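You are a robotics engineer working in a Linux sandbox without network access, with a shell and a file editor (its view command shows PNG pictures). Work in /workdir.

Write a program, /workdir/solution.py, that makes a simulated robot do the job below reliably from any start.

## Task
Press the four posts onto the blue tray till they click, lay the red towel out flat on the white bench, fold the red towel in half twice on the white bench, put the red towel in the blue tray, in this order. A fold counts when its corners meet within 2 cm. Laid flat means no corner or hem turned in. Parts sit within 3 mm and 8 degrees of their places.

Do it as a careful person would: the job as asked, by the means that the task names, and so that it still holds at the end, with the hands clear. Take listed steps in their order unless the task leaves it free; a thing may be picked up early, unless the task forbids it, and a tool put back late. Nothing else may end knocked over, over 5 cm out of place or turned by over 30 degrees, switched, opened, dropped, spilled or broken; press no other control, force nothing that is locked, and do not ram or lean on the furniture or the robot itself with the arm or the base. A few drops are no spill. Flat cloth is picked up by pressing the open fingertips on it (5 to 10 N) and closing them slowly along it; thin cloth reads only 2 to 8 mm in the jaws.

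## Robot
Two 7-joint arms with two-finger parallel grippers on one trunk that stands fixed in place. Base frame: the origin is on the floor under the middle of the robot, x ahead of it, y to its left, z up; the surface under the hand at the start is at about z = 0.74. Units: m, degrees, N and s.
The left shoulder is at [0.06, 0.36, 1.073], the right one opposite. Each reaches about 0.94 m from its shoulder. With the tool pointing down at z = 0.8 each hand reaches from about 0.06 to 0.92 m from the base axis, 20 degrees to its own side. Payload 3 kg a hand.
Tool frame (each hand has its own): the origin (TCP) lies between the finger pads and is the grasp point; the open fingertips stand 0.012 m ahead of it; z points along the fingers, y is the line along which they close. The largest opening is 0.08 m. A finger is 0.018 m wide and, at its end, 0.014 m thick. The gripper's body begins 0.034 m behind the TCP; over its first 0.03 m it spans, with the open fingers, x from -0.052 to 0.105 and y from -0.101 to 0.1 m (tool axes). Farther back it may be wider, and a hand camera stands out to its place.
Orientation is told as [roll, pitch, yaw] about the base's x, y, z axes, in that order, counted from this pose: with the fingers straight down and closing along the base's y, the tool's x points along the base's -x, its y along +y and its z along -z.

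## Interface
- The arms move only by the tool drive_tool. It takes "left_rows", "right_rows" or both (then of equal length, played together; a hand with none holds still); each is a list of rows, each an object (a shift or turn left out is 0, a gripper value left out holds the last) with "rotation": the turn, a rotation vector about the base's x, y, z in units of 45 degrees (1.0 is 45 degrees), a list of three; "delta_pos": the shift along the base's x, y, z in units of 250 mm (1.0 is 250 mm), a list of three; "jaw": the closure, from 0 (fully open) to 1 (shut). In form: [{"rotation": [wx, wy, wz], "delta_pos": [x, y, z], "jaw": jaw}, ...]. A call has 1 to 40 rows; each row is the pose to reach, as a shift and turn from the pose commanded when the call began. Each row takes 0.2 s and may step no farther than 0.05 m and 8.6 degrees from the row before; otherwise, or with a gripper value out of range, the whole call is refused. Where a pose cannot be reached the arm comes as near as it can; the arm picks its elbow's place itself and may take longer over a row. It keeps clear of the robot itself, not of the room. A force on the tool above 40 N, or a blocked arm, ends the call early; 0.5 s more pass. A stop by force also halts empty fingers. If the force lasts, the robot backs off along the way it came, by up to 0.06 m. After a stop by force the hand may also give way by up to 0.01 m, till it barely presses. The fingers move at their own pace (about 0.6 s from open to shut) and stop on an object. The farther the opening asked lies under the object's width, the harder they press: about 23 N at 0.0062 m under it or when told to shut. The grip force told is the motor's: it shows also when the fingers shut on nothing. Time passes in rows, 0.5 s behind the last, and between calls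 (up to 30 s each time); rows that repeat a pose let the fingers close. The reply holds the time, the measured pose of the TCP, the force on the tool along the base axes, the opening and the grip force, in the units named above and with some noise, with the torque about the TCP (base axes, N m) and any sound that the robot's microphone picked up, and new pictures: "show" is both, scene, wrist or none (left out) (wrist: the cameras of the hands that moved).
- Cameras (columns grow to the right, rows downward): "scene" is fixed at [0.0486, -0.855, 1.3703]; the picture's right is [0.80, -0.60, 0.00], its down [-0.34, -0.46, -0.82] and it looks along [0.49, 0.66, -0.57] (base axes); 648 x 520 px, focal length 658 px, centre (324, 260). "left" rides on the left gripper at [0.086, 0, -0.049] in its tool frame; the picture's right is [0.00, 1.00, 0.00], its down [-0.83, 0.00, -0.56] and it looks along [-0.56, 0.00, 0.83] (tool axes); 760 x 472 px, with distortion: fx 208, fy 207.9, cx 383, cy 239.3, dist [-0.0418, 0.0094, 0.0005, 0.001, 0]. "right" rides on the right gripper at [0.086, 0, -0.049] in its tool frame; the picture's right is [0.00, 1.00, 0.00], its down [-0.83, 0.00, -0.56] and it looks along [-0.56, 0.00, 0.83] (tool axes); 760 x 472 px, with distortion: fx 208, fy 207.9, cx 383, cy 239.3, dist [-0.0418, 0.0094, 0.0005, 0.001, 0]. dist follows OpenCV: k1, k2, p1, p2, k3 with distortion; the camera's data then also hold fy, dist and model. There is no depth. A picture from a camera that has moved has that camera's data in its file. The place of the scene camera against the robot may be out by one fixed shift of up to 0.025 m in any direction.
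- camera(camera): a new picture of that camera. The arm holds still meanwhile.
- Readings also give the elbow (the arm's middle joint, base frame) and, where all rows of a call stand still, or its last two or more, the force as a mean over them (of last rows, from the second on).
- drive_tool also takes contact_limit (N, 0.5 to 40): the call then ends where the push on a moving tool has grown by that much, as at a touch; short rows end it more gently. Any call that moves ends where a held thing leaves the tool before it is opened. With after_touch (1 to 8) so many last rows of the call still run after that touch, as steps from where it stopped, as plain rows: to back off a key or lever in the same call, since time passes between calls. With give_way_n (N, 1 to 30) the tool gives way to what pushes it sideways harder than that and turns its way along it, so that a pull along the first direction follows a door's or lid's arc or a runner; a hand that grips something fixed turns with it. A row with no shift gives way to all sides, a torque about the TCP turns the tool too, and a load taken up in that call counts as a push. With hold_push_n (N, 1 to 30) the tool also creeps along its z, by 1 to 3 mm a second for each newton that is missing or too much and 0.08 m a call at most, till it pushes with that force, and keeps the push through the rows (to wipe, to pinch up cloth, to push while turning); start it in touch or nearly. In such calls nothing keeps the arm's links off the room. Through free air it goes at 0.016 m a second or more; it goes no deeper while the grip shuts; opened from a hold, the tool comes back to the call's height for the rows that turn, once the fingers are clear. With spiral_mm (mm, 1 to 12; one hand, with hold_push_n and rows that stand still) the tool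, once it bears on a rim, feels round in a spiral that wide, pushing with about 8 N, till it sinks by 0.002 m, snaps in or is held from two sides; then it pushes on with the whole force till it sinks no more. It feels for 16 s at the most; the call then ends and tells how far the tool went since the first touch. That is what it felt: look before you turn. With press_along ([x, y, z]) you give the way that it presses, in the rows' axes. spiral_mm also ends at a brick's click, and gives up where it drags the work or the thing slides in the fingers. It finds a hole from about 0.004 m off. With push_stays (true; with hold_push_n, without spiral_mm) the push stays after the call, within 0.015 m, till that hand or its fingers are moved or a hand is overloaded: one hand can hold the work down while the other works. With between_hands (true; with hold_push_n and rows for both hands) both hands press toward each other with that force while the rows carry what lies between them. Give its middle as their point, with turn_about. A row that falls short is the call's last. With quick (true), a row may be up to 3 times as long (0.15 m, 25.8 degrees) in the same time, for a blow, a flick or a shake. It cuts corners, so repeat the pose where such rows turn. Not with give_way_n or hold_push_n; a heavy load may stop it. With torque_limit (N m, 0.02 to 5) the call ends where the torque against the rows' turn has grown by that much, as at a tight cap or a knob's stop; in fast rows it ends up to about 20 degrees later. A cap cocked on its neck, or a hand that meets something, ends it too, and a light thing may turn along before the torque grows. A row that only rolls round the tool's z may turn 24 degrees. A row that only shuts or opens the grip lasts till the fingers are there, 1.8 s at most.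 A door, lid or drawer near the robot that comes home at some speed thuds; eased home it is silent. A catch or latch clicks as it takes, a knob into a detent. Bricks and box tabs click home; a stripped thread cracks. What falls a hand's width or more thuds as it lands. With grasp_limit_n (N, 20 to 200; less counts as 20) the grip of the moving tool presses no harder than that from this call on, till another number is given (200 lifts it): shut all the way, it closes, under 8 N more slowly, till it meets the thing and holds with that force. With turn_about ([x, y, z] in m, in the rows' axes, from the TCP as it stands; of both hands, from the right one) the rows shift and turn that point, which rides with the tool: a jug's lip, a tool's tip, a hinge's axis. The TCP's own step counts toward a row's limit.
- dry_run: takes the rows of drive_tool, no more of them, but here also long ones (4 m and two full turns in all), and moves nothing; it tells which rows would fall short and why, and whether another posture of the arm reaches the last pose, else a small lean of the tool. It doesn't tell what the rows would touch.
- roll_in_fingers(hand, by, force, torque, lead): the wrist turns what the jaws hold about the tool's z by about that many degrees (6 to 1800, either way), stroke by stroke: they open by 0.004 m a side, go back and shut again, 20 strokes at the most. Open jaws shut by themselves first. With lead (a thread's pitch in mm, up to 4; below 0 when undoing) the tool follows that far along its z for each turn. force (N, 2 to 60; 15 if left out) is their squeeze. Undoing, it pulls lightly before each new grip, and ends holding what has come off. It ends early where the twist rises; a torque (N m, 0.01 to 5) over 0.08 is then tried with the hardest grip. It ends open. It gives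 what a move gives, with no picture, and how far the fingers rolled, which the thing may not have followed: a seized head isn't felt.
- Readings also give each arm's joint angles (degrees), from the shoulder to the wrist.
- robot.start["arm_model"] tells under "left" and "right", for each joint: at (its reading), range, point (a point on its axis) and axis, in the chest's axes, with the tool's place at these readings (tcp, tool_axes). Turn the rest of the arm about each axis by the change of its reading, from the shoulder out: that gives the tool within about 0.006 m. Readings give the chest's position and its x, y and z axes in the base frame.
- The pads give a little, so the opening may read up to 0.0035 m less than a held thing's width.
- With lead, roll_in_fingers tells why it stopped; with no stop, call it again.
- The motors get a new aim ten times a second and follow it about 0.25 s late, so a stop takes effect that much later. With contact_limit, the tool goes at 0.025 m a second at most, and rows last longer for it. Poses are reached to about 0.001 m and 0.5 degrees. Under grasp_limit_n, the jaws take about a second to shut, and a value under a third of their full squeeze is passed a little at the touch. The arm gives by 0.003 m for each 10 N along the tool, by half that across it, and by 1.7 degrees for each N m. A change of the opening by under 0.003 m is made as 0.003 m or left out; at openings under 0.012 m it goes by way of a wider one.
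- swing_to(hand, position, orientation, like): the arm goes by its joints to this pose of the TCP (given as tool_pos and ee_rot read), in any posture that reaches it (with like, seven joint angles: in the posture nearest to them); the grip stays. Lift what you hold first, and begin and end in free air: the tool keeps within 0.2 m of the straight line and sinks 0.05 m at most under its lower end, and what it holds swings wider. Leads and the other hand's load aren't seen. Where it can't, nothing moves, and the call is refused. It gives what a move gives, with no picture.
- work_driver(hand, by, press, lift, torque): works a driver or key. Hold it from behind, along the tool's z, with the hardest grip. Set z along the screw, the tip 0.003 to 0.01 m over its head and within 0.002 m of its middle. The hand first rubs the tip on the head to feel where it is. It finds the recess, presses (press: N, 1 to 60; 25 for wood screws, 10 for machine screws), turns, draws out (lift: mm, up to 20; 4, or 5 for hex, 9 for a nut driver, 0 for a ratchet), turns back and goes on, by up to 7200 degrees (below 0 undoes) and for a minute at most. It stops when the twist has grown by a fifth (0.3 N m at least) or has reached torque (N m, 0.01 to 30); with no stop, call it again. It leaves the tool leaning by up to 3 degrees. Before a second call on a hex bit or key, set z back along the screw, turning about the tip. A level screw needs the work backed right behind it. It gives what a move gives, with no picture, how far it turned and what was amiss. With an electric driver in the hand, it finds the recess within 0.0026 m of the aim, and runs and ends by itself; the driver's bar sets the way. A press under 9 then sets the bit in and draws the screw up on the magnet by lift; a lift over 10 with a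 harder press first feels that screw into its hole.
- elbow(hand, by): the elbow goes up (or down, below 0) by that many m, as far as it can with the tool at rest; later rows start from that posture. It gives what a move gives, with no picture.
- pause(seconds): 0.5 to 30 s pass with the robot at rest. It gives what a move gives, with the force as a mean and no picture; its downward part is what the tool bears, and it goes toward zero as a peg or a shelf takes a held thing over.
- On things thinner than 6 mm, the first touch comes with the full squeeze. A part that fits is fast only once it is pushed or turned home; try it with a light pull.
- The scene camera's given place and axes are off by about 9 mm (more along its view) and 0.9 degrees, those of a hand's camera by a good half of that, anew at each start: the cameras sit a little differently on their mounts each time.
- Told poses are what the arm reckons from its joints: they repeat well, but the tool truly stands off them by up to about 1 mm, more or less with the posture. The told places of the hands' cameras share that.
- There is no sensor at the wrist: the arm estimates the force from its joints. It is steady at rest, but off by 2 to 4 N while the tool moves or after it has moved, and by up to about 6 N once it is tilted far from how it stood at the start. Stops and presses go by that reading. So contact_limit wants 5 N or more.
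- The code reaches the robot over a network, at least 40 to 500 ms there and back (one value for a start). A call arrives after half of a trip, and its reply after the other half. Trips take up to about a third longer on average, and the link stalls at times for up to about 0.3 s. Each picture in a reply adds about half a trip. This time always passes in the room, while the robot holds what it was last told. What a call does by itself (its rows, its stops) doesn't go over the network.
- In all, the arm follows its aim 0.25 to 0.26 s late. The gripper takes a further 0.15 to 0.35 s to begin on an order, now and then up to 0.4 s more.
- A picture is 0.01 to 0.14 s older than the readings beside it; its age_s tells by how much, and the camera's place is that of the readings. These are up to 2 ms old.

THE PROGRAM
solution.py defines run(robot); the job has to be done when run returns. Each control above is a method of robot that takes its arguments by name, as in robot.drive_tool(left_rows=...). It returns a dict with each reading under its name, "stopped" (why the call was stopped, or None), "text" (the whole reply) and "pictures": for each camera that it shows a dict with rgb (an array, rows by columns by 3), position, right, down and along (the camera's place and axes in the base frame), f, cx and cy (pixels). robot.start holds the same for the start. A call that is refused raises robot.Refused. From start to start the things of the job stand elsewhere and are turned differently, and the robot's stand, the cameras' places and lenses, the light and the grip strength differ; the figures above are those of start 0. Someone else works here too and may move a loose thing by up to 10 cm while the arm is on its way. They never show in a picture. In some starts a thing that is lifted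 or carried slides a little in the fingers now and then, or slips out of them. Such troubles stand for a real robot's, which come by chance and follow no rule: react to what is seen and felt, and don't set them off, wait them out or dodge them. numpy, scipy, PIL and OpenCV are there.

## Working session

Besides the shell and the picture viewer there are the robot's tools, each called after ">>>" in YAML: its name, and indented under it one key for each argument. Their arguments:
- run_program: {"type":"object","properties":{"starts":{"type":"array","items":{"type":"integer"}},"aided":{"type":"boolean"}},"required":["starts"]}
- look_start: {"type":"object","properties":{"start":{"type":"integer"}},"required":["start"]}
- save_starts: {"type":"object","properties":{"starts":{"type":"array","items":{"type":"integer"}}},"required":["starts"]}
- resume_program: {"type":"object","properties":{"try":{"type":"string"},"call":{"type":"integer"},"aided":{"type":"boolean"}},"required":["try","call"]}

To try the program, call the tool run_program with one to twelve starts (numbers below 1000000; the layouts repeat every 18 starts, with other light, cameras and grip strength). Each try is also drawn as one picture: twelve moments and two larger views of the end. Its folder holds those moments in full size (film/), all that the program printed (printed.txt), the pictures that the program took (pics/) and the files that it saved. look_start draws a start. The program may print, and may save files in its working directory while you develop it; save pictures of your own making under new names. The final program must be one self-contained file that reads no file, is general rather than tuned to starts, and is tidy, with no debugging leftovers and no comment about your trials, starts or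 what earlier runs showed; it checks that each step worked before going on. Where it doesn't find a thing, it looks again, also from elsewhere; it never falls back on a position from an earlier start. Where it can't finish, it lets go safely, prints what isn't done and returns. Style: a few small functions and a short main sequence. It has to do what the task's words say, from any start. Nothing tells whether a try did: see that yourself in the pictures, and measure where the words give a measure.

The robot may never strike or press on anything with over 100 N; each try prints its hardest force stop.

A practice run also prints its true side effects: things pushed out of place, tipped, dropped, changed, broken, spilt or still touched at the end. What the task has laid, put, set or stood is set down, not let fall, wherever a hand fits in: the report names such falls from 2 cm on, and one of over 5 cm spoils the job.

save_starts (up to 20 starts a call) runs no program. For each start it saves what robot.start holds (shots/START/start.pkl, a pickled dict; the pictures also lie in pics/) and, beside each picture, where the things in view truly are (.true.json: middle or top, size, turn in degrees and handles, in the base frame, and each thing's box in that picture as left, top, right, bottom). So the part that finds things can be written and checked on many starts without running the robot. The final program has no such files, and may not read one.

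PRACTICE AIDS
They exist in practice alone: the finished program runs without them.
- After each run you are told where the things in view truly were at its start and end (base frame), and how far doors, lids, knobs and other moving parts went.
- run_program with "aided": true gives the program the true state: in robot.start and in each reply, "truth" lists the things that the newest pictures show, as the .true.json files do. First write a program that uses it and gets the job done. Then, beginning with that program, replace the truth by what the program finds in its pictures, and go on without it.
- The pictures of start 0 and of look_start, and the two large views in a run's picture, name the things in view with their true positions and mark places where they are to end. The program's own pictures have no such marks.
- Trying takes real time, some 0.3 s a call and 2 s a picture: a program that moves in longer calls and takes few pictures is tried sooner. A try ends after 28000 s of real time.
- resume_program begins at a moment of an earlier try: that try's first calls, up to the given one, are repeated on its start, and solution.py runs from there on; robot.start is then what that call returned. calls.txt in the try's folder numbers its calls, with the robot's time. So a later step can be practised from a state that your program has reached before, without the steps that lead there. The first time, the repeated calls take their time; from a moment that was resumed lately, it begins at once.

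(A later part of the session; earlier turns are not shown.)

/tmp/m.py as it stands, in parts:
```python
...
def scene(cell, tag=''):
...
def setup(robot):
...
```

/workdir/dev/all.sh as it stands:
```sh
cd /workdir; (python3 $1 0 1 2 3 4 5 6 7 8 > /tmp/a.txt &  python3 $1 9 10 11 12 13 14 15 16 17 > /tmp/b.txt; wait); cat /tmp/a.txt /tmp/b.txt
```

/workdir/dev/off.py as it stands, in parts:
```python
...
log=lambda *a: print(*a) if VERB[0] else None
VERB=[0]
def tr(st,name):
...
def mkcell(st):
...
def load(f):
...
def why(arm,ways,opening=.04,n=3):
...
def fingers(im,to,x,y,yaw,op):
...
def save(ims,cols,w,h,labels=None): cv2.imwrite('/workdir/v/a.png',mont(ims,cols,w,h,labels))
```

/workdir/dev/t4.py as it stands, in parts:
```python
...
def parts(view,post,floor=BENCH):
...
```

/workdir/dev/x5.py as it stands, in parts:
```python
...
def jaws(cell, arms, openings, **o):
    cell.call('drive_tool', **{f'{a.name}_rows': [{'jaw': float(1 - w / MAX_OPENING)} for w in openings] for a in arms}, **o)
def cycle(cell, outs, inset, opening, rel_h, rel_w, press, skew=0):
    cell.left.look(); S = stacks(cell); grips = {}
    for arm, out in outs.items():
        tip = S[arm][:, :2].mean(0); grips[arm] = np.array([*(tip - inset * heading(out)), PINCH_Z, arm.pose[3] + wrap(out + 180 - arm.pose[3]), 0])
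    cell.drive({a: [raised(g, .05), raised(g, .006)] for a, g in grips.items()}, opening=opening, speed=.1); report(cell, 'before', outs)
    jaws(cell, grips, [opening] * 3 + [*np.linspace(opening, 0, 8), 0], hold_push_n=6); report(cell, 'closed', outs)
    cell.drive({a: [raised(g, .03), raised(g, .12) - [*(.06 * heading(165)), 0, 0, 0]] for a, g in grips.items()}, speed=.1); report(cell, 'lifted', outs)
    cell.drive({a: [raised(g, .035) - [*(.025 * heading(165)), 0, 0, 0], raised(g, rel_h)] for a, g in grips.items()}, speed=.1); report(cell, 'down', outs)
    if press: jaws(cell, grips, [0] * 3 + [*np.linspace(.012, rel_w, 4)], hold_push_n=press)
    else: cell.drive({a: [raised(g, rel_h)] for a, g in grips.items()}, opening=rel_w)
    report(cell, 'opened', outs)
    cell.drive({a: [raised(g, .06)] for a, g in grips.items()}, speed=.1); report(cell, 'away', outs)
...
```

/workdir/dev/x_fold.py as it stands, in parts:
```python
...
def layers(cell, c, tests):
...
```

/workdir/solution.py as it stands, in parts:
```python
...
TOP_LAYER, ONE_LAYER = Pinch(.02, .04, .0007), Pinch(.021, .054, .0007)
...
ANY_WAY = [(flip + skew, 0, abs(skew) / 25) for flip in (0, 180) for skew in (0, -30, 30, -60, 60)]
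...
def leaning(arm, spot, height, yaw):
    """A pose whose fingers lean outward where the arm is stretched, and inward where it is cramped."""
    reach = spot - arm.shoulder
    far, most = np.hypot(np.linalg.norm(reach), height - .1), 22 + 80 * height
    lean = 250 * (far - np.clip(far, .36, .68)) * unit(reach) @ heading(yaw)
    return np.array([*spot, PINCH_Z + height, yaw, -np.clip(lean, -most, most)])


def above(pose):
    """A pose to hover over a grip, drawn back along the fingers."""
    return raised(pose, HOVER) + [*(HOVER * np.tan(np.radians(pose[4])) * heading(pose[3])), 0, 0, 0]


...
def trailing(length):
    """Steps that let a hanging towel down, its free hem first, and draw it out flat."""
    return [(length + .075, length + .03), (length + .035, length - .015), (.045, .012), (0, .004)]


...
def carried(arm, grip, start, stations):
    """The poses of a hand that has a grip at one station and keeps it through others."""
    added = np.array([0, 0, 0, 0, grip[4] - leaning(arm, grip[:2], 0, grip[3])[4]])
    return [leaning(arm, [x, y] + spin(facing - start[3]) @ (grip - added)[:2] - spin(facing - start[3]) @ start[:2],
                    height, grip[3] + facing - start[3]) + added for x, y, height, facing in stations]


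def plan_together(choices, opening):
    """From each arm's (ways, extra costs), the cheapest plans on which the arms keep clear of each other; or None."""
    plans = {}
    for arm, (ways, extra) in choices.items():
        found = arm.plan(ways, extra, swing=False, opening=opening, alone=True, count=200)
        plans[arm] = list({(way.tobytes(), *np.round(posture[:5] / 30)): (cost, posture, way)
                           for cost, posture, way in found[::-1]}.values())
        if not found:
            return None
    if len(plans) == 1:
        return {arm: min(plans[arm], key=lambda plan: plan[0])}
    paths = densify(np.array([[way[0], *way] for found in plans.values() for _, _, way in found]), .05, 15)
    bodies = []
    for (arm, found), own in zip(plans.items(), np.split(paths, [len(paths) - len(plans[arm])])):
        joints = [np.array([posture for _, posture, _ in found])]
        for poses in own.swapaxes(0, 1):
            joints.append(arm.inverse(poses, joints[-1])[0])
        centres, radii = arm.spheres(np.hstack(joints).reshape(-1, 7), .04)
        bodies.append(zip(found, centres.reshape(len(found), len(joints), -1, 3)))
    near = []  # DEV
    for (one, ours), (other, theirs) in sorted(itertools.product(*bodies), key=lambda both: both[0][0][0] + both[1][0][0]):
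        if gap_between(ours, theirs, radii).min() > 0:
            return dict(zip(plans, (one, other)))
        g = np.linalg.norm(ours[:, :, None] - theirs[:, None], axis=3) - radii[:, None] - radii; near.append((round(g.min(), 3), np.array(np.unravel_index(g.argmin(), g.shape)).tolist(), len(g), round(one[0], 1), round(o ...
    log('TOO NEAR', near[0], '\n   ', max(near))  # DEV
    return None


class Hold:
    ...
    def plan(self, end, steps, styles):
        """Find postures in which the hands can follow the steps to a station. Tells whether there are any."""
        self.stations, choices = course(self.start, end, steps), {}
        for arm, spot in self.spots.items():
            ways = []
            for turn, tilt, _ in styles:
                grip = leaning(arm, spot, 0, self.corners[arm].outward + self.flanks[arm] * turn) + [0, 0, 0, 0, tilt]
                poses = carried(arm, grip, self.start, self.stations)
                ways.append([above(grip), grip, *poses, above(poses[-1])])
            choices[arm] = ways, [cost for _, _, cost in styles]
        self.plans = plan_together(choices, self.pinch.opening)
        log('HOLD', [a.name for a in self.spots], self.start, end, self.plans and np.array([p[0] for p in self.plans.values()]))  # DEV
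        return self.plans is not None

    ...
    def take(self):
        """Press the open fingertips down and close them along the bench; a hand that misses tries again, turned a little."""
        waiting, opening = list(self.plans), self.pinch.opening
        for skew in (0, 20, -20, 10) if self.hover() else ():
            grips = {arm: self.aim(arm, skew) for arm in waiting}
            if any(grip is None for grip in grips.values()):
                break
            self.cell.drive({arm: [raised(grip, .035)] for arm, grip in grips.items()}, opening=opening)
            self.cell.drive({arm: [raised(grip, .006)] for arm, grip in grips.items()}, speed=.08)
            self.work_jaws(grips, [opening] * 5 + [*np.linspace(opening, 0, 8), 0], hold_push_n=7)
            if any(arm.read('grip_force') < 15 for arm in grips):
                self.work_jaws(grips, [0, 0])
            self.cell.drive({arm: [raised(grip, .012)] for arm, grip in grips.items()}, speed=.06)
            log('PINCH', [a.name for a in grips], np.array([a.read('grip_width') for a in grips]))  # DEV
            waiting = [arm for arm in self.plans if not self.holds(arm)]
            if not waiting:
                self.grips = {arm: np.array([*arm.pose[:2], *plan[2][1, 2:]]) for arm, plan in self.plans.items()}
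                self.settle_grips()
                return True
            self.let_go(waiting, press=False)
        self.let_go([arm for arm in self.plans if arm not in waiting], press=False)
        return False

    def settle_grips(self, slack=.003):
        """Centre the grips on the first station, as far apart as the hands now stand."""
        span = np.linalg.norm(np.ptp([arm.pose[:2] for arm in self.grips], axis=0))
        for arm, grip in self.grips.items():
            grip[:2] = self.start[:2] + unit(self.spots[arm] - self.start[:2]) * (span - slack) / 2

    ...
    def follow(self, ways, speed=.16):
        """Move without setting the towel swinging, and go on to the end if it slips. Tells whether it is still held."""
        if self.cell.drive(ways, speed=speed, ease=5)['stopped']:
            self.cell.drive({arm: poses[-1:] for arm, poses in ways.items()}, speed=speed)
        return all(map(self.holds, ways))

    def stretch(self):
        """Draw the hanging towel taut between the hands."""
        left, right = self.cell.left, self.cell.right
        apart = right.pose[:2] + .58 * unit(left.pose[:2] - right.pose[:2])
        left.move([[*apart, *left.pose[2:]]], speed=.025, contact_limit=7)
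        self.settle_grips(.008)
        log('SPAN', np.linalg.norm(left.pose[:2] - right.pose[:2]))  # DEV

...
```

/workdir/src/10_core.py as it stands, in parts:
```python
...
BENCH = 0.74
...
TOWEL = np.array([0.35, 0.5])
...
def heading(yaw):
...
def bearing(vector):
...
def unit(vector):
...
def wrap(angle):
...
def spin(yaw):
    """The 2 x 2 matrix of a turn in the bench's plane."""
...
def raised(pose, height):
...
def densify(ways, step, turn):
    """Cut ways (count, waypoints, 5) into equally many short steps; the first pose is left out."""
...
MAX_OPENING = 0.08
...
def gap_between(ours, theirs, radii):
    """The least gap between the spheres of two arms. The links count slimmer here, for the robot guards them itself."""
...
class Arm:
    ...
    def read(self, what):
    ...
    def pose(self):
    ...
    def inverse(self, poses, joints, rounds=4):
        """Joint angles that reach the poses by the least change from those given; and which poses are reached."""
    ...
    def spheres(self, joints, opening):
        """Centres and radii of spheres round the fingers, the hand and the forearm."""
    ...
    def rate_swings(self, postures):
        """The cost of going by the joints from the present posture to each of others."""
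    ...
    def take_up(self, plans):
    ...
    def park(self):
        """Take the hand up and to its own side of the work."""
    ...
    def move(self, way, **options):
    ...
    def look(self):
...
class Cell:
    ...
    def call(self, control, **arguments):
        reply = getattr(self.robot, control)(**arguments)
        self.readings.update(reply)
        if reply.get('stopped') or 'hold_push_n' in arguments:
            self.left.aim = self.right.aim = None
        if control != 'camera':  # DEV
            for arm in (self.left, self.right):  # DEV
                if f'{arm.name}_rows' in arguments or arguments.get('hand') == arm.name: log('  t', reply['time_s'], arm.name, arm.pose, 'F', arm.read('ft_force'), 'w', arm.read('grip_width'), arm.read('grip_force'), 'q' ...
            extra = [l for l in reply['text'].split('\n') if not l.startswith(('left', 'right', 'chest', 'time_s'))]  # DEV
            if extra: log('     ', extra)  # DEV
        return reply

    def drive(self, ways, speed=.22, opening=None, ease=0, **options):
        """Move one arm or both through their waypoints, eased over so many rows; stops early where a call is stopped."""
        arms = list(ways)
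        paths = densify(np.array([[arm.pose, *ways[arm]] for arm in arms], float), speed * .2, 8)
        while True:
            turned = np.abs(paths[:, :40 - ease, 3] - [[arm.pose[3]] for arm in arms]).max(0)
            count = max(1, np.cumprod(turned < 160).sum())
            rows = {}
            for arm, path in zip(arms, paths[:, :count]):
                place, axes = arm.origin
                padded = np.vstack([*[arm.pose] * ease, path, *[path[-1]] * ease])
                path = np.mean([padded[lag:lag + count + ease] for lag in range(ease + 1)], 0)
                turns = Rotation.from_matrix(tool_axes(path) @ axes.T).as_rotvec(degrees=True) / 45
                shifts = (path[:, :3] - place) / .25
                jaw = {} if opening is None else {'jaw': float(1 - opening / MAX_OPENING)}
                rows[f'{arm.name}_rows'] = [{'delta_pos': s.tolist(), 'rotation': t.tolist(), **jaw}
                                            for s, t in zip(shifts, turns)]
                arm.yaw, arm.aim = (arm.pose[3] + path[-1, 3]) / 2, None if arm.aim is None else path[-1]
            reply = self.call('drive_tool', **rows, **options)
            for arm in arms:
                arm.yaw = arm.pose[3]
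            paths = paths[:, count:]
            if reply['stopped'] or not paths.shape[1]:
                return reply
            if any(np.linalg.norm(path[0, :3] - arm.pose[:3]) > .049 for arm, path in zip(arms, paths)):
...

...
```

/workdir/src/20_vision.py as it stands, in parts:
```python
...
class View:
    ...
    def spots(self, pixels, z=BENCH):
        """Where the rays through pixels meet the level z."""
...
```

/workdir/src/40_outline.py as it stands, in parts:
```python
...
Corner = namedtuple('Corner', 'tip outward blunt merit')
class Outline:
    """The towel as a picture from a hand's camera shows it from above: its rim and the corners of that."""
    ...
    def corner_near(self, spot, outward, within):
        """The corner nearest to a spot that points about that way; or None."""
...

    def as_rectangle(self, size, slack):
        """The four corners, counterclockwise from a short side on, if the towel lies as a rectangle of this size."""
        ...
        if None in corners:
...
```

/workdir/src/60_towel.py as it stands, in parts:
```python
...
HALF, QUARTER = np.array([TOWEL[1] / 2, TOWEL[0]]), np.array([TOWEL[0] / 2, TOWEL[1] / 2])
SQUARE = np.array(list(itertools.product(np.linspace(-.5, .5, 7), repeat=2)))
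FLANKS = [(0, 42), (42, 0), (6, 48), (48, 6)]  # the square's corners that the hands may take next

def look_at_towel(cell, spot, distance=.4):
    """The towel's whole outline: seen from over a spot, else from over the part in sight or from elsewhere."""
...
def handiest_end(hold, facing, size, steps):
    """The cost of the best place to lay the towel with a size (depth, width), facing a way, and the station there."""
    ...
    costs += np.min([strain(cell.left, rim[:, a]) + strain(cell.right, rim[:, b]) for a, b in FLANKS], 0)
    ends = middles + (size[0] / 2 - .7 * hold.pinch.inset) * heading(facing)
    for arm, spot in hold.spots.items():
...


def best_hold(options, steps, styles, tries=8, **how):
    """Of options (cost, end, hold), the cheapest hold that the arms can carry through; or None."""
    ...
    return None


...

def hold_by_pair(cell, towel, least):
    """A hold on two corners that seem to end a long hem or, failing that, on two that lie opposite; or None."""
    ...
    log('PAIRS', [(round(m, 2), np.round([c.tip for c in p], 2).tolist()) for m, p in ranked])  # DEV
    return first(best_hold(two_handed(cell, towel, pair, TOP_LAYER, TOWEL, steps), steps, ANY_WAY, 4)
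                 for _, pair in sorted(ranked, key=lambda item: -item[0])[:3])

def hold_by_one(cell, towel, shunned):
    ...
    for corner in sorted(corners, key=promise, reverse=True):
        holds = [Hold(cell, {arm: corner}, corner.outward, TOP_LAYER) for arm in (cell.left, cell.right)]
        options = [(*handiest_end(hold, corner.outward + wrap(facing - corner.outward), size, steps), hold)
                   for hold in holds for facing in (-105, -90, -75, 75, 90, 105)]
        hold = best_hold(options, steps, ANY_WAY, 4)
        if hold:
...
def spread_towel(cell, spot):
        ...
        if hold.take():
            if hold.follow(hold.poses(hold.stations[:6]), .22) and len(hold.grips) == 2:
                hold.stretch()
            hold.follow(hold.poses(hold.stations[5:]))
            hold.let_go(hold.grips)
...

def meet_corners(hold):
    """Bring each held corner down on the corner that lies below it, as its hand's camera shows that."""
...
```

View /workdir/v/a.png

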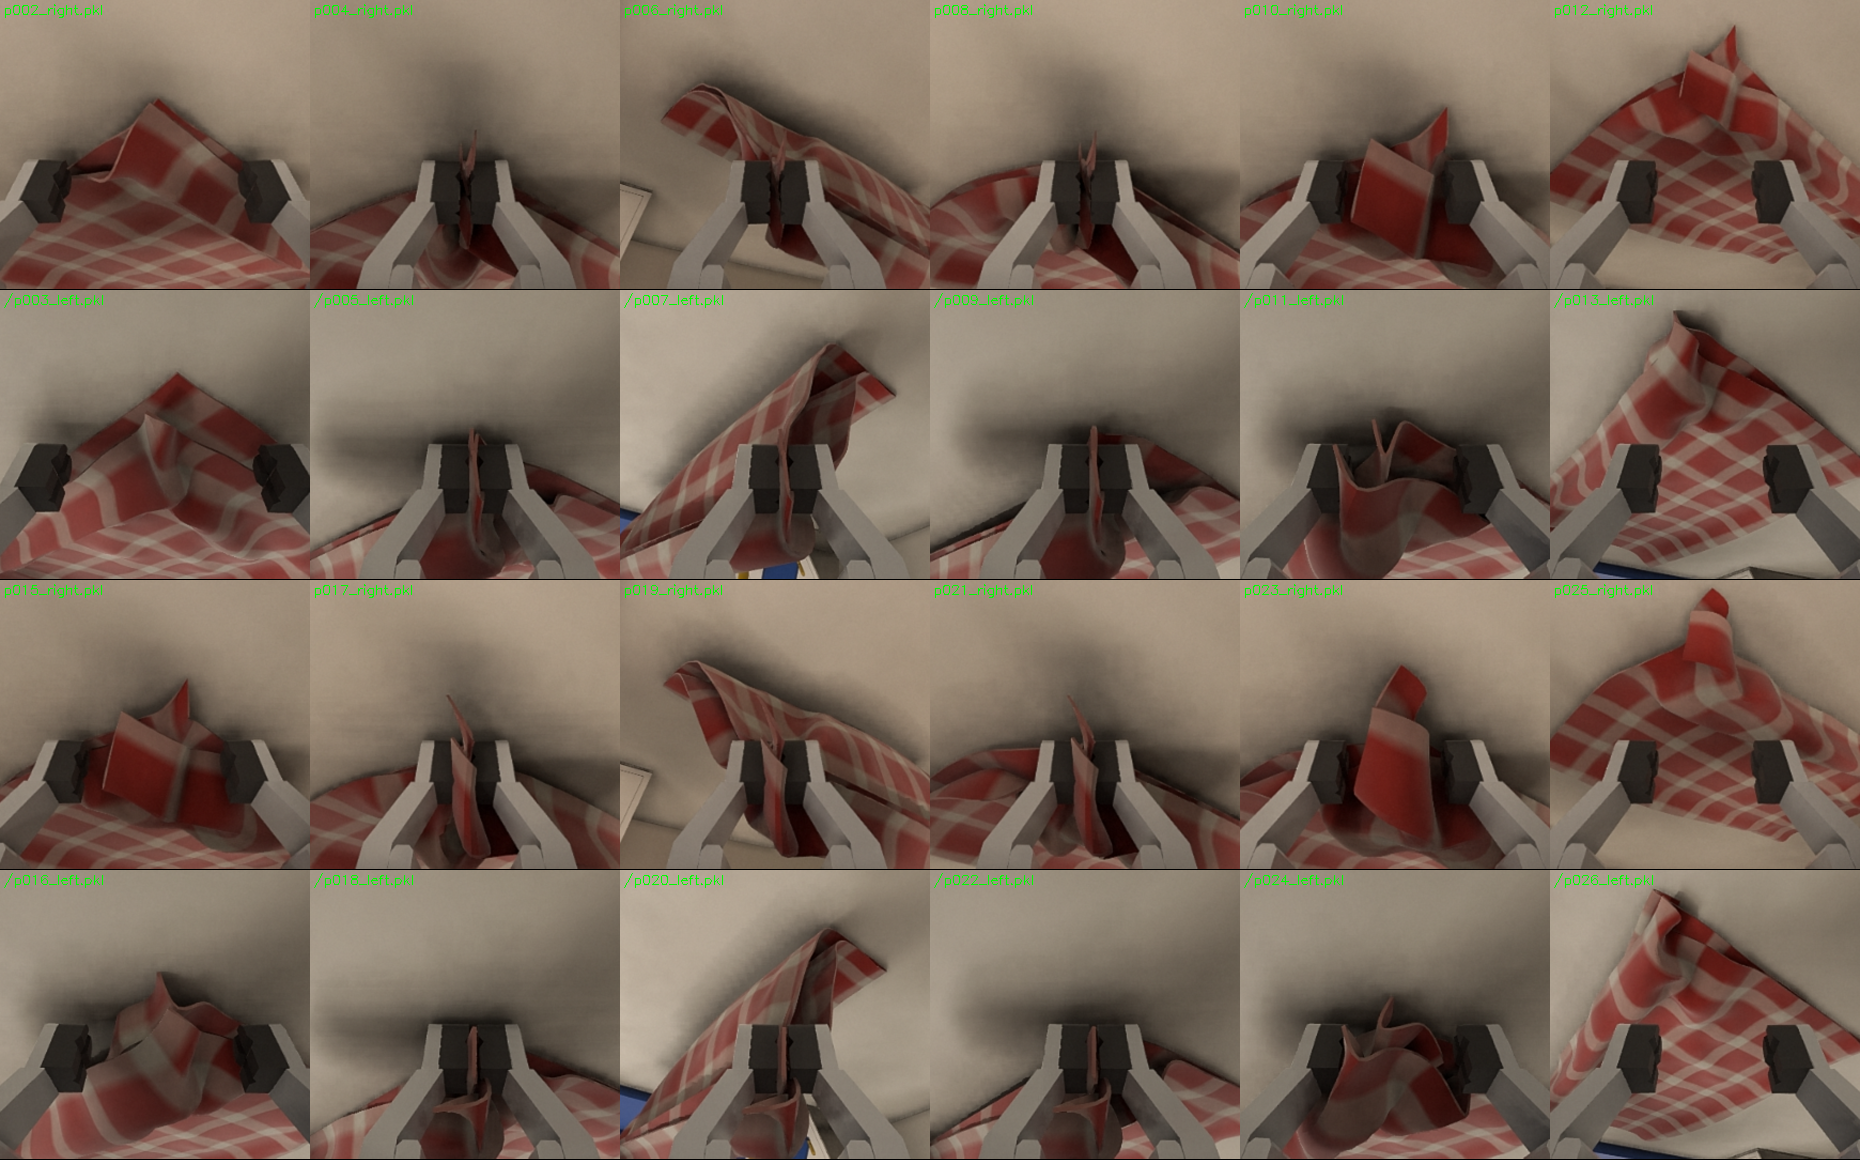

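```bash
cd /workdir && for r in 025 027 029; do echo == $r; grep "TOWEL\|GAPS\|FOLD\|PINCH" runs/${r}_start1/log.txt | cut -c1-220; ls runs/${r}_start1/*.pkl | xargs -n1 basename | tr '\n' ' '; done; sed -n 120,170p dev/x_fold.py; python3 - <<'EOF'
exec(open('/workdir/dev/off.py').read())
fs=sorted(glob.glob('runs/025_start1/p*.pkl'))[-3:]+sorted(glob.glob('runs/029_start1/p*.pkl'))[-3:]
ims=[cv2.cvtColor(pickle.load(open(f,'rb'))[0]['rgb'],cv2.COLOR_RGB2BGR) for f in fs]
save(ims,3,620,450,[f[5:] for f in fs])
EOF
```

```text
== 025
   1 TOWEL  [[0.762, 0.512, 0.747], [0.416, 0.498, 0.745], [0.423, -0.009, 0.749], [0.772, 0.007, 0.741]] 0.97 0.752
  25 FOLD1 True
  41 TOWEL hung [[0.711, 0.508, 0.788], [0.688, 0.506, 0.792], [0.685, -0.007, 0.789], [0.69, 0.004, 0.789]] 0.12 0.965
  41 GAPS {'01': 23, '23': 12} z [0.788, 0.792, 0.789, 0.789]
  61 TOWEL held [[0.633, 0.509, 0.748], [0.626, 0.508, 0.741], [0.628, -0.008, 0.741], [0.632, 0.011, 0.743]] 0.49 0.762
  61 GAPS {'01': 7, '23': 19} z [0.748, 0.741, 0.741, 0.743]
  77 TOWEL fold 1 [[0.633, 0.509, 0.748], [0.626, 0.508, 0.741], [0.628, -0.008, 0.741], [0.632, 0.011, 0.743]] 0.5 0.76
  77 GAPS {'01': 7, '23': 19} z [0.748, 0.741, 0.741, 0.743]
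p001_scene.pkl p002_scene.pkl p003_left.pkl == 027
   1 TOWEL  [[0.762, 0.512, 0.747], [0.416, 0.498, 0.745], [0.423, -0.009, 0.749], [0.772, 0.007, 0.741]] 0.97 0.752
  44 FOLD1 True
  64 TOWEL hung [[0.442, 0.508, 0.802], [0.41, 0.502, 0.778], [0.431, -0.012, 0.787], [0.438, 0.003, 0.802]] 0.13 0.964
  64 GAPS {'01': 33, '23': 17} z [0.802, 0.778, 0.787, 0.802]
  92 TOWEL held [[0.578, 0.498, 0.741], [0.493, 0.503, 0.743], [0.494, -0.013, 0.742], [0.515, 0.001, 0.741]] 0.53 0.763
  92 GAPS {'01': 85, '23': 25} z [0.741, 0.743, 0.742, 0.741]
 115 TOWEL fold 1 [[0.577, 0.498, 0.741], [0.493, 0.503, 0.743], [0.494, -0.013, 0.743], [0.515, 0.001, 0.742]] 0.54 0.758
 115 GAPS {'01': 84, '23': 25} z [0.741, 0.743, 0.743, 0.742]
p001_scene.pkl p002_scene.pkl p003_left.pkl == 029
   1 TOWEL  [[0.633, 0.509, 0.748], [0.626, 0.508, 0.741], [0.628, -0.008, 0.741], [0.632, 0.011, 0.743]] 0.5 0.76
    if (cell.mid - m) @ u > 0: u = -u
    d = np.array([0, -1.]); plans = None
    for arms in ([(cell.right, cell.left), (cell.left, cell.right)] if hands == 2 else [(cell.left,)]):
        choices = {}
        for arm, s in zip(arms, (.172 - inset, inset) if hands == 2 else (.085,)):
            spot = m - s * u; ways = []
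            for yaw in ([bearing(u) + 180 * (s < .08)] if hands == 2 else [bearing(u), bearing(u) + 180]):
                a = np.array([*spot, PINCH_Z + .001, yaw, -lean * (hands == 2)])
                w = np.array([raised(a, .1), a, raised(a, .27), *trail_way(arm, np.array([spot[0], yend]), d, yaw, .245)]); w[:, 4] = a[4]; ways.append(w)
            choices[arm] = ways, 0
        plans = plan_together(choices); log('plans', plans and [p[0] for p in plans.values()])
        if plans: break
    cell.left.park(); cell.right.park()
    for arm, plan in plans.items(): log('swing', arm.take_up([plan]) is not None)
    ok = pinch(cell, {a: p[2][1] for a, p in plans.items()}, opening, push); log('FOLD2', ok)
    cell.drive({a: p[2][2:4] for a, p in plans.items()}, speed=.12); gaps(scene(cell, 'hung'))
    cell.drive({a: p[2][4:] for a, p in plans.items()}, speed=.12); gaps(scene(cell, 'held'))
    cell.drive({a: [a.pose] for a in plans}, opening=.03); cell.drive({a: [raised(a.pose, .12)] for a in plans}, speed=.12)
    c = top(cell, np.array([m[0] - .08, yend + .12]), 'fold 2', .25); gaps(c)
    return c
def layers(cell, c, tests):
    q = order(c); left, right = q[2:].mean(0), q[:2].mean(0); v = unit(left - right); u = spin(-90) @ v
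    if (cell.mid - left) @ u > 0: u = -u
    poses, choices = {}, {}
    for arm, tip, s, (kind, inset, across, opening, push) in zip((cell.right, cell.left), (c[2, :2], c[1, :2]), (1, -1), tests):
        spot = tip + s * inset * v - across * u; yaw = {'B': bearing(v), 'C': bearing(u), 'A': bearing(u - s * v)}[kind]
        choices[arm] = [[above(arm, a), a] for a in (leaning(arm, spot, PINCH_Z + .001, yaw + f) for f in (0, 180))], 0
    plans = plan_together(choices); cell.left.park(); hover(plans)
    for (arm, p), t in zip(plans.items(), tests):
        pinch(cell, {arm: p[2][1]}, *t[3:]); log('PINCH', t, arm.read('grip_width'), arm.read('grip_force'))
    cell.drive({a: [raised(a.pose, .16)] for a in plans}, speed=.15); gaps(scene(cell, 'lifted')); log('PINCH', np.array([a.read('grip_width') for a in plans]))ls: cannot access 'runs/029_start1/*.pkl': No such file or directory
basename: missing operand
Try 'basename --help' for more information.
```

View /workdir/v/a.png

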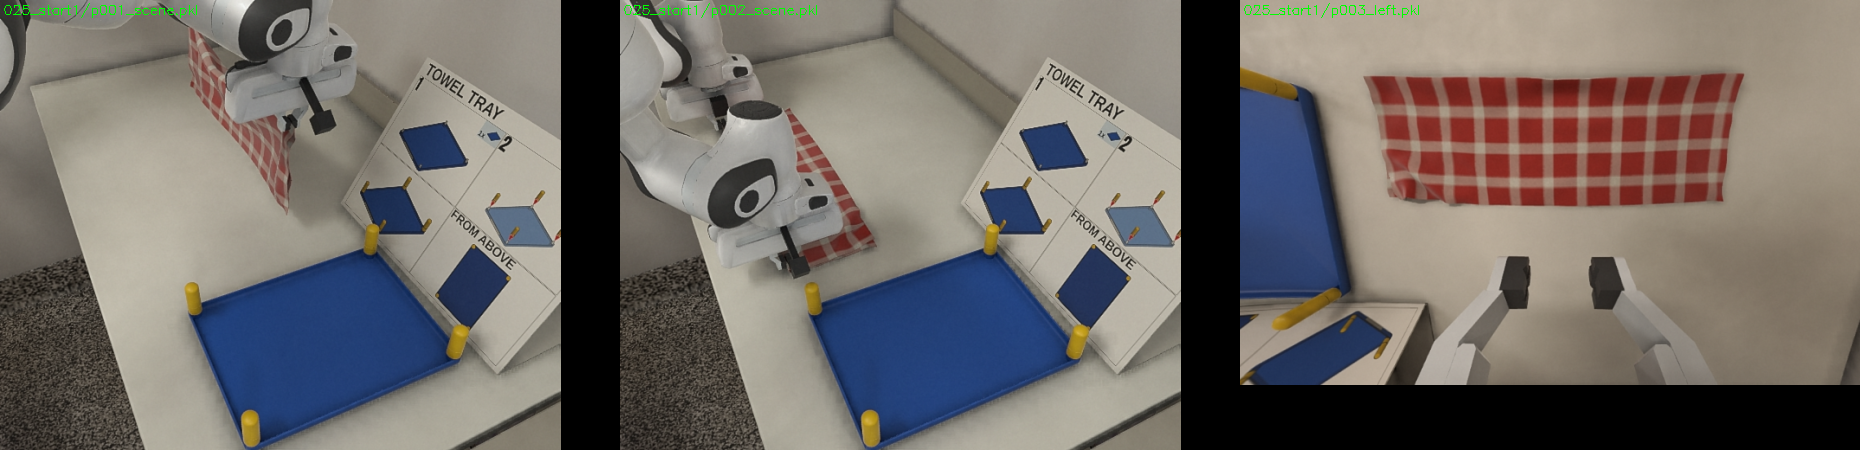

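```bash
cd /workdir && cp src/50_cloth.py dev/z50.py && cp src/60_towel.py dev/z60.py && cat > src/50_cloth.py <<'EOF'
# ---------------------------------------------------------------- handling cloth

PINCH_Z, HOVER = BENCH + 0.016, 0.11
# A pinch has the TCP so far inside the rim, opens the jaws so wide, moves inward so far while they shut and must then
# read at least so much. Its styles are the hand's turn from the rim's outward direction, its added tilt and their cost.
# Fingers that start on the cloth take its top layer only; one that starts beside it scoops up all layers.
Pinch = namedtuple('Pinch', 'inset opening creep least styles')
CORNER_PINCH = Pinch(.02, .04, 0, .0007, [(flip + skew, 0, abs(skew) / 25) for flip in (0, 180) for skew in (0, -30, 30, -60, 60)])
EDGE_PINCH = Pinch(.014, .038, 0, .0007, [(180, 0, 0), (180, -12, .5), (0, 0, .5), (0, 12, 1)])
EDGE_SCOOP = Pinch(.018, .052, .024, .003, [(turn, tilt, abs(tilt) / 20) for turn in (-90, 90) for tilt in (0, -15, 15)])


def leaning(arm, spot, height, yaw):
    """A pose whose fingers lean outward where the arm is stretched, and inward where it is cramped."""
    reach = spot - arm.shoulder
    far, most = np.hypot(np.linalg.norm(reach), height - .1), 22 + 80 * height
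    lean = 250 * (far - np.clip(far, .36, .68)) * unit(reach) @ heading(yaw)
    return np.array([*spot, PINCH_Z + height, yaw, -np.clip(lean, -most, most)])


def above(pose):
    """A pose to hover over a grip, drawn back along the fingers."""
    return raised(pose, HOVER) + [*(HOVER * np.tan(np.radians(pose[4])) * heading(pose[3])), 0, 0, 0]


# A station (x, y, height, facing) places the middle between the hands and turns the held edge to face a way.
# Steps (back, height) lead to the station at which the towel is let go.

def trailing(length):
    """Steps that let a hanging towel down, its free hem first, and draw it out flat."""
    return [(length + .075, length + .03), (length + .035, length - .015), (.045, .012), (0, .004)]


def course(start, end, steps, drift):
    """The stations from a grip on the bench up, round and through the steps; the seventh is the first step."""
    lay = np.array([(*(end[:2] - back * heading(end[3])), height, end[3]) for back, height in steps])
    lifted = start + [drift, drift, 1, 0] * (lay[0] - start)
    return np.array([start + [0, 0, .04, 0], *np.linspace(lifted, lay[0], 6), *lay[1:]])


def carried(arm, grip, start, stations):
    """The poses of a hand that has a grip at one station and keeps it through others."""
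    added = [0, 0, 0, 0, grip[4] - leaning(arm, grip[:2], 0, grip[3])[4]]
    return [leaning(arm, [x, y] + spin(facing - start[3]) @ (grip[:2] - start[:2]), height, grip[3] + facing - start[3]) + added
            for x, y, height, facing in stations]


def plan_together(choices):
    """From each arm's (ways, extra costs, opening), the cheapest plans on which the arms keep apart; or None."""
    plans = {}
    for arm, (ways, extra, opening) in choices.items():
        found = arm.plan(ways, extra, swing=False, opening=opening, alone=True, count=200)
        plans[arm] = list({(way.tobytes(), *np.round(posture[:5] / 30)): (cost, posture, way)
                           for cost, posture, way in found[::-1]}.values())
        if not found:
            return None
    if len(plans) == 1:
        return {arm: min(plans[arm], key=lambda plan: plan[0])}
    paths = densify(np.array([[way[0], *way] for found in plans.values() for _, _, way in found]), .05, 15)
    bodies = []
    for (arm, found), own in zip(plans.items(), np.split(paths, [len(paths) - len(plans[arm])])):
        joints = [np.array([posture for _, posture, _ in found])]
        for poses in own.swapaxes(0, 1):
            joints.append(arm.inverse(poses, joints[-1])[0])
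        centres, radii = arm.spheres(np.hstack(joints).reshape(-1, 7), .04)
        bodies.append(zip(found, centres.reshape(len(found), len(joints), -1, 3)))
    near = []  # DEV
    for (one, ours), (other, theirs) in sorted(itertools.product(*bodies), key=lambda both: both[0][0][0] + both[1][0][0]):
        if gap_between(ours, theirs, radii).min() > 0:
            return dict(zip(plans, (one, other)))
        g = gap_between(ours, theirs, radii); near.append((round(g.min(), 3), int(g.argmin()), len(g), round(one[0], 1), round(other[0], 1), one[2][1, 3:].round().tolist(), other[2][1, 3:].round().tolist()))  # DEV
    log('TOO NEAR', near[0], max(near))  # DEV
    return None


class Hold:
    """One hand or two at the towel's rim, each with its pinch, and the course along which they are to carry it."""

    def __init__(self, cell, places, facing):
        self.cell = cell
        self.corners, self.pinches = ({arm: place[part] for arm, place in places.items()} for part in (0, 1))
        self.spots = {arm: corner.tip - (pinch.inset + pinch.creep) * heading(corner.outward)
                      for arm, (corner, pinch) in places.items()}
        self.start = np.array([*np.mean(list(self.spots.values()), 0), 0, facing])
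        self.stations = self.plans = self.grips = None

    def plan(self, end, steps, drift):
        """Find postures in which the hands can follow the steps to a station. Tells whether there are any."""
        self.stations, choices = course(self.start, end, steps, drift), {}
        for arm, pinch in self.pinches.items():
            ways = []
            for turn, tilt, _ in pinch.styles:
                grip = leaning(arm, self.spots[arm], 0, self.corners[arm].outward + turn) + [0, 0, 0, 0, tilt]
                poses = carried(arm, grip, self.start, self.stations)
                ways.append([above(grip), grip, *poses, above(poses[-1])])
            choices[arm] = ways, [cost for _, _, cost in pinch.styles], pinch.opening
        self.plans = plan_together(choices)
        log('HOLD', [a.name for a in self.spots], self.start, end, self.plans and np.array([p[0] for p in self.plans.values()]))  # DEV
        return self.plans is not None

    def hover(self):
        """Swing the hands over their places. Tells whether they got there."""
        for arm, plan in sorted(self.plans.items(), key=lambda item: -item[0].side):
            if arm.other not in self.plans:
                arm.other.park()
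            if np.isinf(arm.rate_swings(plan[1][None])[0]):
                arm.park()
            if np.isinf(arm.rate_swings(plan[1][None])[0]) or arm.take_up([plan]) is None:
                return False
        return True

    def aim(self, arm, skew):
        """The grip on a hand's place as a close look shows it; None if the towel has been moved."""
        corner, pinch, planned = self.corners[arm], self.pinches[arm], self.plans[arm][2][1]
        seen = Outline(self.cell, arm.look(), corner.tip)
        if pinch is CORNER_PINCH:
            tip = (seen.corner_near(corner.tip, corner.outward, .03) or corner).tip
        else:
            tip, skew = seen.edge_near(corner.tip, corner.outward), 0
        log('AIM', arm.name, skew, tip - corner.tip, np.linalg.norm(seen.rim - tip, axis=1).min())  # DEV
        if np.linalg.norm(seen.rim - tip, axis=1).min() > .015:
            return None
        self.corners[arm] = corner._replace(tip=tip)
        return np.array([*(tip - pinch.inset * heading(corner.outward + skew)), planned[2], planned[3] + skew, planned[4]])

    def work_jaws(self, arms, parts, **options):
        """Take the jaws through parts of their openings, each hand moving as its pinch asks."""
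        rows = {}
        for arm in arms:
            pinch, turn = self.pinches[arm], arm.pose[3] - self.plans[arm][2][1, 3]
            way = pinch.creep * heading(self.corners[arm].outward + turn)
            rows[f'{arm.name}_rows'] = [{'jaw': float(1 - part * pinch.opening / MAX_OPENING),
                                         'delta_pos': [*((part - parts[0]) * way / .25).tolist(), 0.0]} for part in parts]
        self.cell.call('drive_tool', **rows, **options)

    def holds(self, arm):
        return self.pinches[arm].least < arm.read('grip_width') < .02

    def take(self):
        """Press the open fingertips down and close them along the bench; a hand that misses tries again, turned a little."""
        waiting = list(self.plans)
        for skew in (0, 20, -20, 10) if self.hover() else ():
            grips = {arm: self.aim(arm, skew) for arm in waiting}
            if any(grip is None for grip in grips.values()):
                break
            self.work_jaws(grips, [1])
            self.cell.drive({arm: [raised(grip, .03), raised(grip, .006)] for arm, grip in grips.items()}, speed=.1)
            self.work_jaws(grips, [1] * 4 + [*np.linspace(1, 0, 9), 0], hold_push_n=7)
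            if any(arm.read('grip_force') < 8 for arm in grips):
                self.work_jaws(grips, [0, 0])
            self.cell.drive({arm: [raised(arm.pose, .012)] for arm in grips}, speed=.06)
            log('PINCH', [a.name for a in grips], np.array([a.read('grip_width') for a in grips]))  # DEV
            waiting = [arm for arm in self.plans if not self.holds(arm)]
            if not waiting:
                self.settle_grips()
                return True
            self.let_go(waiting, press=False)
        self.let_go([arm for arm in self.plans if arm not in waiting], press=False)
        return False

    def settle_grips(self, slack=.002):
        """Centre the grips on the first station, as far apart as the hands now stand."""
        span = np.linalg.norm(np.ptp([arm.pose[:2] for arm in self.plans], axis=0))
        self.grips = {arm: np.array([*(self.start[:2] + unit(self.spots[arm] - self.start[:2]) * (span - slack) / 2), *way[1, 2:]])
                      for arm, (_, _, way) in self.plans.items()}

    def follow(self, stations, speed=.16):
        """Move without setting the towel swinging, and go on to the end if it slips. Tells whether it is still held."""
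        ways = {arm: carried(arm, grip, self.start, stations) for arm, grip in self.grips.items()}
        if self.cell.drive(ways, speed=speed, ease=5)['stopped']:
            self.cell.drive({arm: poses[-1:] for arm, poses in ways.items()}, speed=speed)
        return all(map(self.holds, ways))

    def stretch(self):
        """Draw the hanging towel taut between the hands."""
        left, right = self.cell.left, self.cell.right
        apart = right.pose[:2] + .58 * unit(left.pose[:2] - right.pose[:2])
        left.move([[*apart, *left.pose[2:]]], speed=.025, contact_limit=7)
        self.settle_grips(.008)
        log('SPAN', np.linalg.norm(left.pose[:2] - right.pose[:2]))  # DEV

    def let_go(self, arms, press=True):
        """Open the jaws, if need be pressing lightly to smooth the pleat, and lift the hands off."""
        if arms:
            self.work_jaws(arms, *([[0] * 4 + [*np.linspace(.3, .9, 5)]] if press else [[.6]]), **({'hold_push_n': 3} if press else {}))
            self.cell.drive({arm: [raised(arm.pose, .035), above(arm.pose)] for arm in arms}, speed=.12)


EOF
python3 - <<'EOF'
s=open('/workdir/src/40_outline.py').read()
s=s.replace('''    def as_rectangle(''','''    def edge_near(self, spot, outward):
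        """Where the rim crosses the line that runs outward through a spot near it."""
        out, aside = ((self.rim - spot) @ spin(outward)).T
        close = (np.abs(out) < .025) & (np.abs(aside) < .025) & ~self.cut
        return spot + np.median(out[close]) * heading(outward) if close.any() else spot

    def as_rectangle(''')
open('/workdir/src/40_outline.py','w').write(s)
s=open('/workdir/src/60_towel.py').read()
s=s.replace("FLANKS = [(0, 42), (42, 0), (6, 48), (48, 6)]  # the square's corners that the hands may take next","FLANKS = [(3, 45), (45, 3)]  # the square's points that the hands may take next")
s=s.replace("(size[0] / 2 - .7 * hold.pinch.inset)","(size[0] / 2 - .015)")
a=s.index('def best_hold'); b=s.index('def hold_by_pair')
s=s[:a]+'''def best_hold(options, steps, tries, drift):
    """Of options (cost, end, hold), the cheapest hold that the arms can carry through; or None."""
    for _, end, hold in sorted(options, key=lambda option: option[0])[:tries]:
        if hold.plan(end, steps, drift):
            return hold
    return None


def two_handed(cell, pair, size, steps, behind=None):
    """Options for taking a pair of places (corner, pinch), one in each hand, and laying the towel down from them.
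    The spot behind them, if there is one, is to stay behind."""
    options = []
    for right, left in (pair, pair[::-1]):
        across = 90 + wrap(bearing(left[0].tip - right[0].tip) - 90)
        for side in (-90, 90) if abs(across - 90) < 125 else ():
            if behind is None or (left[0].tip - behind) @ heading(across + side) > 0:
                hold = Hold(cell, {cell.right: right, cell.left: left}, across + side)
                for final in range(0, 181, 15):
                    cost, end = handiest_end(hold, final + side, size, steps)
                    options.append((cost + ((final - 90) / 90) ** 2 + ((across - 90) / 120) ** 2, end, hold))
    return options


'''+s[b:]
s=s.replace("best_hold(two_handed(cell, towel, pair, TOP_LAYER, TOWEL, steps), steps, ANY_WAY, 4)","best_hold(two_handed(cell, [(corner, CORNER_PINCH) for corner in pair], TOWEL, steps, towel.middle), steps, 4, .7)")
s=s.replace("Hold(cell, {arm: corner}, corner.outward, TOP_LAYER)","Hold(cell, {arm: (corner, CORNER_PINCH)}, corner.outward)").replace("best_hold(options, steps, ANY_WAY, 4)","best_hold(options, steps, 4, .7)")
s=s.replace("hold.follow(hold.poses(hold.stations[:6]), .22) and","hold.follow(hold.stations[:7], .22) and").replace("hold.follow(hold.poses(hold.stations[5:]))","hold.follow(hold.stations[6:])")
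a=s.index('def meet_corners')
s=s[:a]+'''def side_middle(one, other):
    """The middle of the rim between two corners that follow each other counterclockwise."""
    return Corner((one.tip + other.tip) / 2, bearing(other.tip - one.tip) - 90, 0, 1)


def fold_towel(cell, towel, size, hems=None):
    """Fold the towel across its length: lift it by the middles of its long sides, and lay it down again.
    If it is already double, hems is the direction of the side on which its layers lie open."""
    folded, steps = np.array([size[1] / 2, size[0]]), trailing(size[1] / 2 - .015)
    for _ in range(3):
        corners = towel.as_rectangle(size, .035)
        if not corners:
            return None
        middles = [side_middle(*corners[1:3]), side_middle(corners[3], corners[0])]
        pair = [(place, EDGE_SCOOP if hems is not None and abs(wrap(place.outward - hems)) < 90 else EDGE_PINCH) for place in middles]
        hold = best_hold(two_handed(cell, pair, folded, steps), steps, 16, .2)
        if not hold:
            return None
        if hold.take():
            for a in hold.grips: a.look()  # DEV
            held = hold.follow(hold.stations[:7], .18)
            scene(cell, 'hung')  # DEV
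            held &= hold.follow(hold.stations[6:], .12)
            scene(cell, 'held')  # DEV
            hold.let_go(hold.grips, press=False)
            end = hold.stations[-1]
            towel = look_at_towel(cell, end[:2] - .45 * folded[0] * heading(end[3]), .3)
            return (towel, end[3]) if held and towel.as_rectangle(folded, .035) else None
        towel = look_at_towel(cell, towel.middle)
    return None


'''
open('/workdir/src/60_towel.py','w').write(s)
EOF
cat > dev/x3.py <<'EOF'
def experiment(robot):
    cell = setup(robot); towel_truth(cell)
    towel = look_at_towel(cell, cell.mid)
    towel, facing = fold_towel(cell, towel, TOWEL)
    towel, facing = fold_towel(cell, towel, HALF, facing + 180)
EOF
cat > dev/tA.py <<'EOF'
exec(open('/workdir/dev/off.py').read())
import os
towel_truth=lambda *a:None
class Fake(Outline):
    def __init__(s,mid,facing,size):
        s.middle=mid; sg=np.array([(1,-1),(1,1),(-1,1),(-1,-1)])
        s.corners=[Corner(mid+spin(facing)@(g*size/2),facing+bearing(g),0,1) for g in sg]
        s.rim=np.array([c.tip for c in s.corners]); s.area=np.prod(size)
def after(hold,size,rng): e=hold.stations[-1]; return Fake(e[:2]-(size[0]/2-.015)*heading(e[3])+rng.uniform(-.012,.012,2),e[3]+rng.uniform(-3,3),size)
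def desc(h): return 'none' if not h else '%.2f %.2f %4.0f>%.2f %.2f %4.0f %s'%(*h.start[[0,1,3]],*h.stations[-1][[0,1,3]],[round(float(p[0]),1) for p in h.plans.values()])
def explain(options,steps,drift,n=3):
    if not os.environ.get('WHY'): return
    for cost,end,h in sorted(options,key=lambda o:o[0])[:n]:
        print('   option %.1f'%cost,h.start.round(2),end.round(2),{a.name:s.round(2).tolist() for a,s in h.spots.items()})
        st_=course(h.start,end,steps,drift)
        for arm,spot in h.spots.items():
            ways=[]
            for turn,tilt,_ in h.pinches[arm].styles:
                grip=leaning(arm,spot,0,h.corners[arm].outward+turn)+[0,0,0,0,tilt]; poses=carried(arm,grip,h.start,st_)
                ways.append([above(grip),grip,*poses,above(poses[-1])])
            why(arm,ways,h.pinches[arm].opening,1)
        VERB[0]=1; h.plan(end,steps,drift); VERB[0]=0
def chain(st,seed):
    rng=np.random.default_rng(seed*100+st)
    c=mkcell(st); c.end=tr(st,'white bench')[0]['top'][1]+.615; c.fitted=[0,1,2,3]; t0=time.time()
    side=(180,0)[seed%2]; line='%2d f%.2f y%.2f %3d'%(st,c.front,c.tray[1],side)
    t=Fake(np.array([max(c.front+.2,.56) if side else .5,c.tray[1]+.48]),side+rng.uniform(-15,15),TOWEL); steps=trailing(.336)
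    O=two_handed(c,[(k,CORNER_PINCH) for k in t.corners[:2]],TOWEL,steps,t.middle); h=best_hold(O,steps,4,.7); line+=' | '+desc(h)
    if not h: print(line); return explain(O,steps,.7,2)
    t=after(h,TOWEL,rng); hems=None
    for size in (TOWEL,HALF):
        folded=np.array([size[1]/2,size[0]]); steps=trailing(size[1]/2-.015); k=t.as_rectangle(size,.03)
        pair=[(p,EDGE_SCOOP if hems is not None and abs(wrap(p.outward-hems))<90 else EDGE_PINCH) for p in (side_middle(*k[1:3]),side_middle(k[3],k[0]))]
        O=two_handed(c,pair,folded,steps); h=best_hold(O,steps,16,.2); line+=' | '+desc(h)
        if not h: print(line); return explain(O,steps,.2,3)
        t=after(h,folded,rng); hems=h.stations[-1,3]+180
    print(line,'%.0fs'%(time.time()-t0))
if __name__=='__main__':
  for st in map(int,sys.argv[1:]):
    for seed in eval(os.environ.get('SEEDS','0,1')): chain(st,seed)
EOF
bash dev/all.sh dev/tA.py
```

```text
 0 f0.25 y-0.42 180 | none
 0 f0.25 y-0.42   0 | 0.66 0.09   10>0.70 0.11  -15 [1.9, 0.7] | 0.55 0.15 -108>0.60 0.00  -45 [1.2, 3.9] | 0.54 0.07   47>0.60 0.07   30 [0.5, 0.2] 3s
 1 f0.35 y-0.23 180 | 0.40 0.25  180>0.40 0.23  180 [0.6, 3.6] | 0.57 0.22  -87>0.71 0.17  -15 [0.5, 0.6] | 0.61 0.19 -103>0.60 0.09  -60 [0.8, 1.7] 5s
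 1 f0.35 y-0.23   0 | 0.66 0.29   13>0.73 0.26    0 [0.1, 1.0] | 0.57 0.26  -89>0.71 0.17  -15 [0.5, 1.1] | 0.61 0.21 -103>0.60 0.09  -60 [0.8, 1.7] 5s
 2 f0.25 y0.02 180 | 0.40 0.52  173>0.30 0.46  180 [0.6, 0.6] | none
 2 f0.25 y0.02   0 | 0.66 0.48  -10>0.62 0.46    0 [3.8, 0.1] | none
 3 f0.25 y-0.28 180 | 0.40 0.23  168>0.37 0.29  165 [0.1, 1.7] | none
 3 f0.25 y-0.28   0 | 0.66 0.18   -6>0.69 0.24  -15 [1.4, 0.0] | none
 4 f0.30 y-0.19 180 | none
 4 f0.30 y-0.19   0 | 0.66 0.32   10>0.69 0.32    0 [0.1, 1.4] | 0.53 0.32   88>0.53 0.31   90 [2.8, 1.1] | 0.52 0.22  181>0.43 0.27  150 [0.8, 0.5] 2s
 5 f0.25 y-0.27 180 | none
 5 f0.25 y-0.27   0 | 0.66 0.22    4>0.69 0.24  -15 [1.6, 0.0] | none
 6 f0.30 y-0.25 180 | none
 6 f0.30 y-0.25   0 | 0.66 0.27   14>0.69 0.32    0 [0.0, 1.3] | 0.51 0.31  -90>0.69 0.19  -15 [2.7, 3.4] | 0.61 0.20 -106>0.56 0.14  -60 [0.9, 1.8] 5s
 7 f0.46 y-0.24 180 | 0.49 0.23  184>0.50 0.21  180 [2.0, 1.5] | 0.67 0.22  -92>0.74 0.15    0 [0.5, 2.1] | none
 7 f0.46 y-0.24   0 | 0.66 0.25    4>0.82 0.21    0 [1.6, 0.0] | 0.66 0.21  -89>0.74 0.15    0 [0.5, 1.2] | none
 8 f0.35 y-0.27 180 | 0.40 0.23  175>0.47 0.27  165 [0.1, 3.2] | none
 8 f0.35 y-0.27   0 | 0.66 0.24   11>0.73 0.22    0 [0.0, 1.5] | 0.58 0.21  -91>0.71 0.14  -15 [0.5, 0.8] | none
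 9 f0.30 y-0.43 180 | none
 9 f0.30 y-0.43   0 | 0.66 0.06    1>0.74 0.12  -15 [0.0, 0.0] | none
10 f0.40 y-0.33 180 | none
10 f0.40 y-0.33   0 | 0.66 0.19   13>0.78 0.22    0 [0.8, 0.3] | 0.63 0.23  -90>0.73 0.13  -15 [0.7, 1.2] | none
11 f0.40 y-0.30 180 | 0.45 0.21  169>0.45 0.20  180 [0.1, 1.1] | 0.61 0.20  -93>0.73 0.14  -15 [0.8, 1.8] | none
11 f0.40 y-0.30   0 | 0.66 0.15  -10>0.78 0.21    0 [2.6, 0.4] | 0.62 0.21  -89>0.73 0.14  -15 [0.0, 1.0] | none
12 f0.35 y-0.22 180 | 0.40 0.28  173>0.40 0.25  180 [0.0, 2.6] | 0.57 0.24  -92>0.70 0.19  -15 [0.5, 1.1] | 0.60 0.21 -104>0.60 0.06  -60 [0.8, 1.7] 5s
12 f0.35 y-0.22   0 | 0.66 0.22  -12>0.73 0.26    0 [0.3, 1.0] | 0.58 0.27  -93>0.70 0.19  -15 [0.5, 3.7] | 0.59 0.21 -103>0.60 0.06  -60 [0.8, 1.7] 6s
13 f0.25 y-0.34 180 | none
13 f0.25 y-0.34   0 | 0.66 0.11  -13>0.69 0.18  -15 [0.0, 0.4] | 0.53 0.21   76>0.47 0.29   90 [2.4, 1.4] | 0.47 0.20  180>0.45 0.06  180 [0.0, 0.5] 10s
14 f0.40 y-0.31 180 | none
14 f0.40 y-0.31   0 | 0.66 0.19    7>0.77 0.18    0 [2.0, 0.7] | 0.60 0.18  -89>0.73 0.13  -15 [0.0, 1.0] | none
15 f0.40 y-0.36 180 | 0.44 0.11  186>0.45 0.17  180 [0.1, 2.6] | 0.62 0.17  -93>0.73 0.15  -15 [0.5, 0.8] | none
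15 f0.40 y-0.36   0 | 0.66 0.14    6>0.78 0.20    0 [1.3, 0.4] | 0.63 0.21  -88>0.73 0.15  -15 [0.5, 0.8] | none
16 f0.35 y-0.36 180 | none
16 f0.35 y-0.36   0 | 0.66 0.09  -10>0.73 0.21    0 [1.1, 1.5] | 0.58 0.22  -87>0.71 0.14  -15 [0.5, 0.6] | none
17 f0.30 y-0.33 180 | none
17 f0.30 y-0.33   0 | 0.66 0.18   11>0.74 0.16  -15 [0.0, 0.1] | none
```

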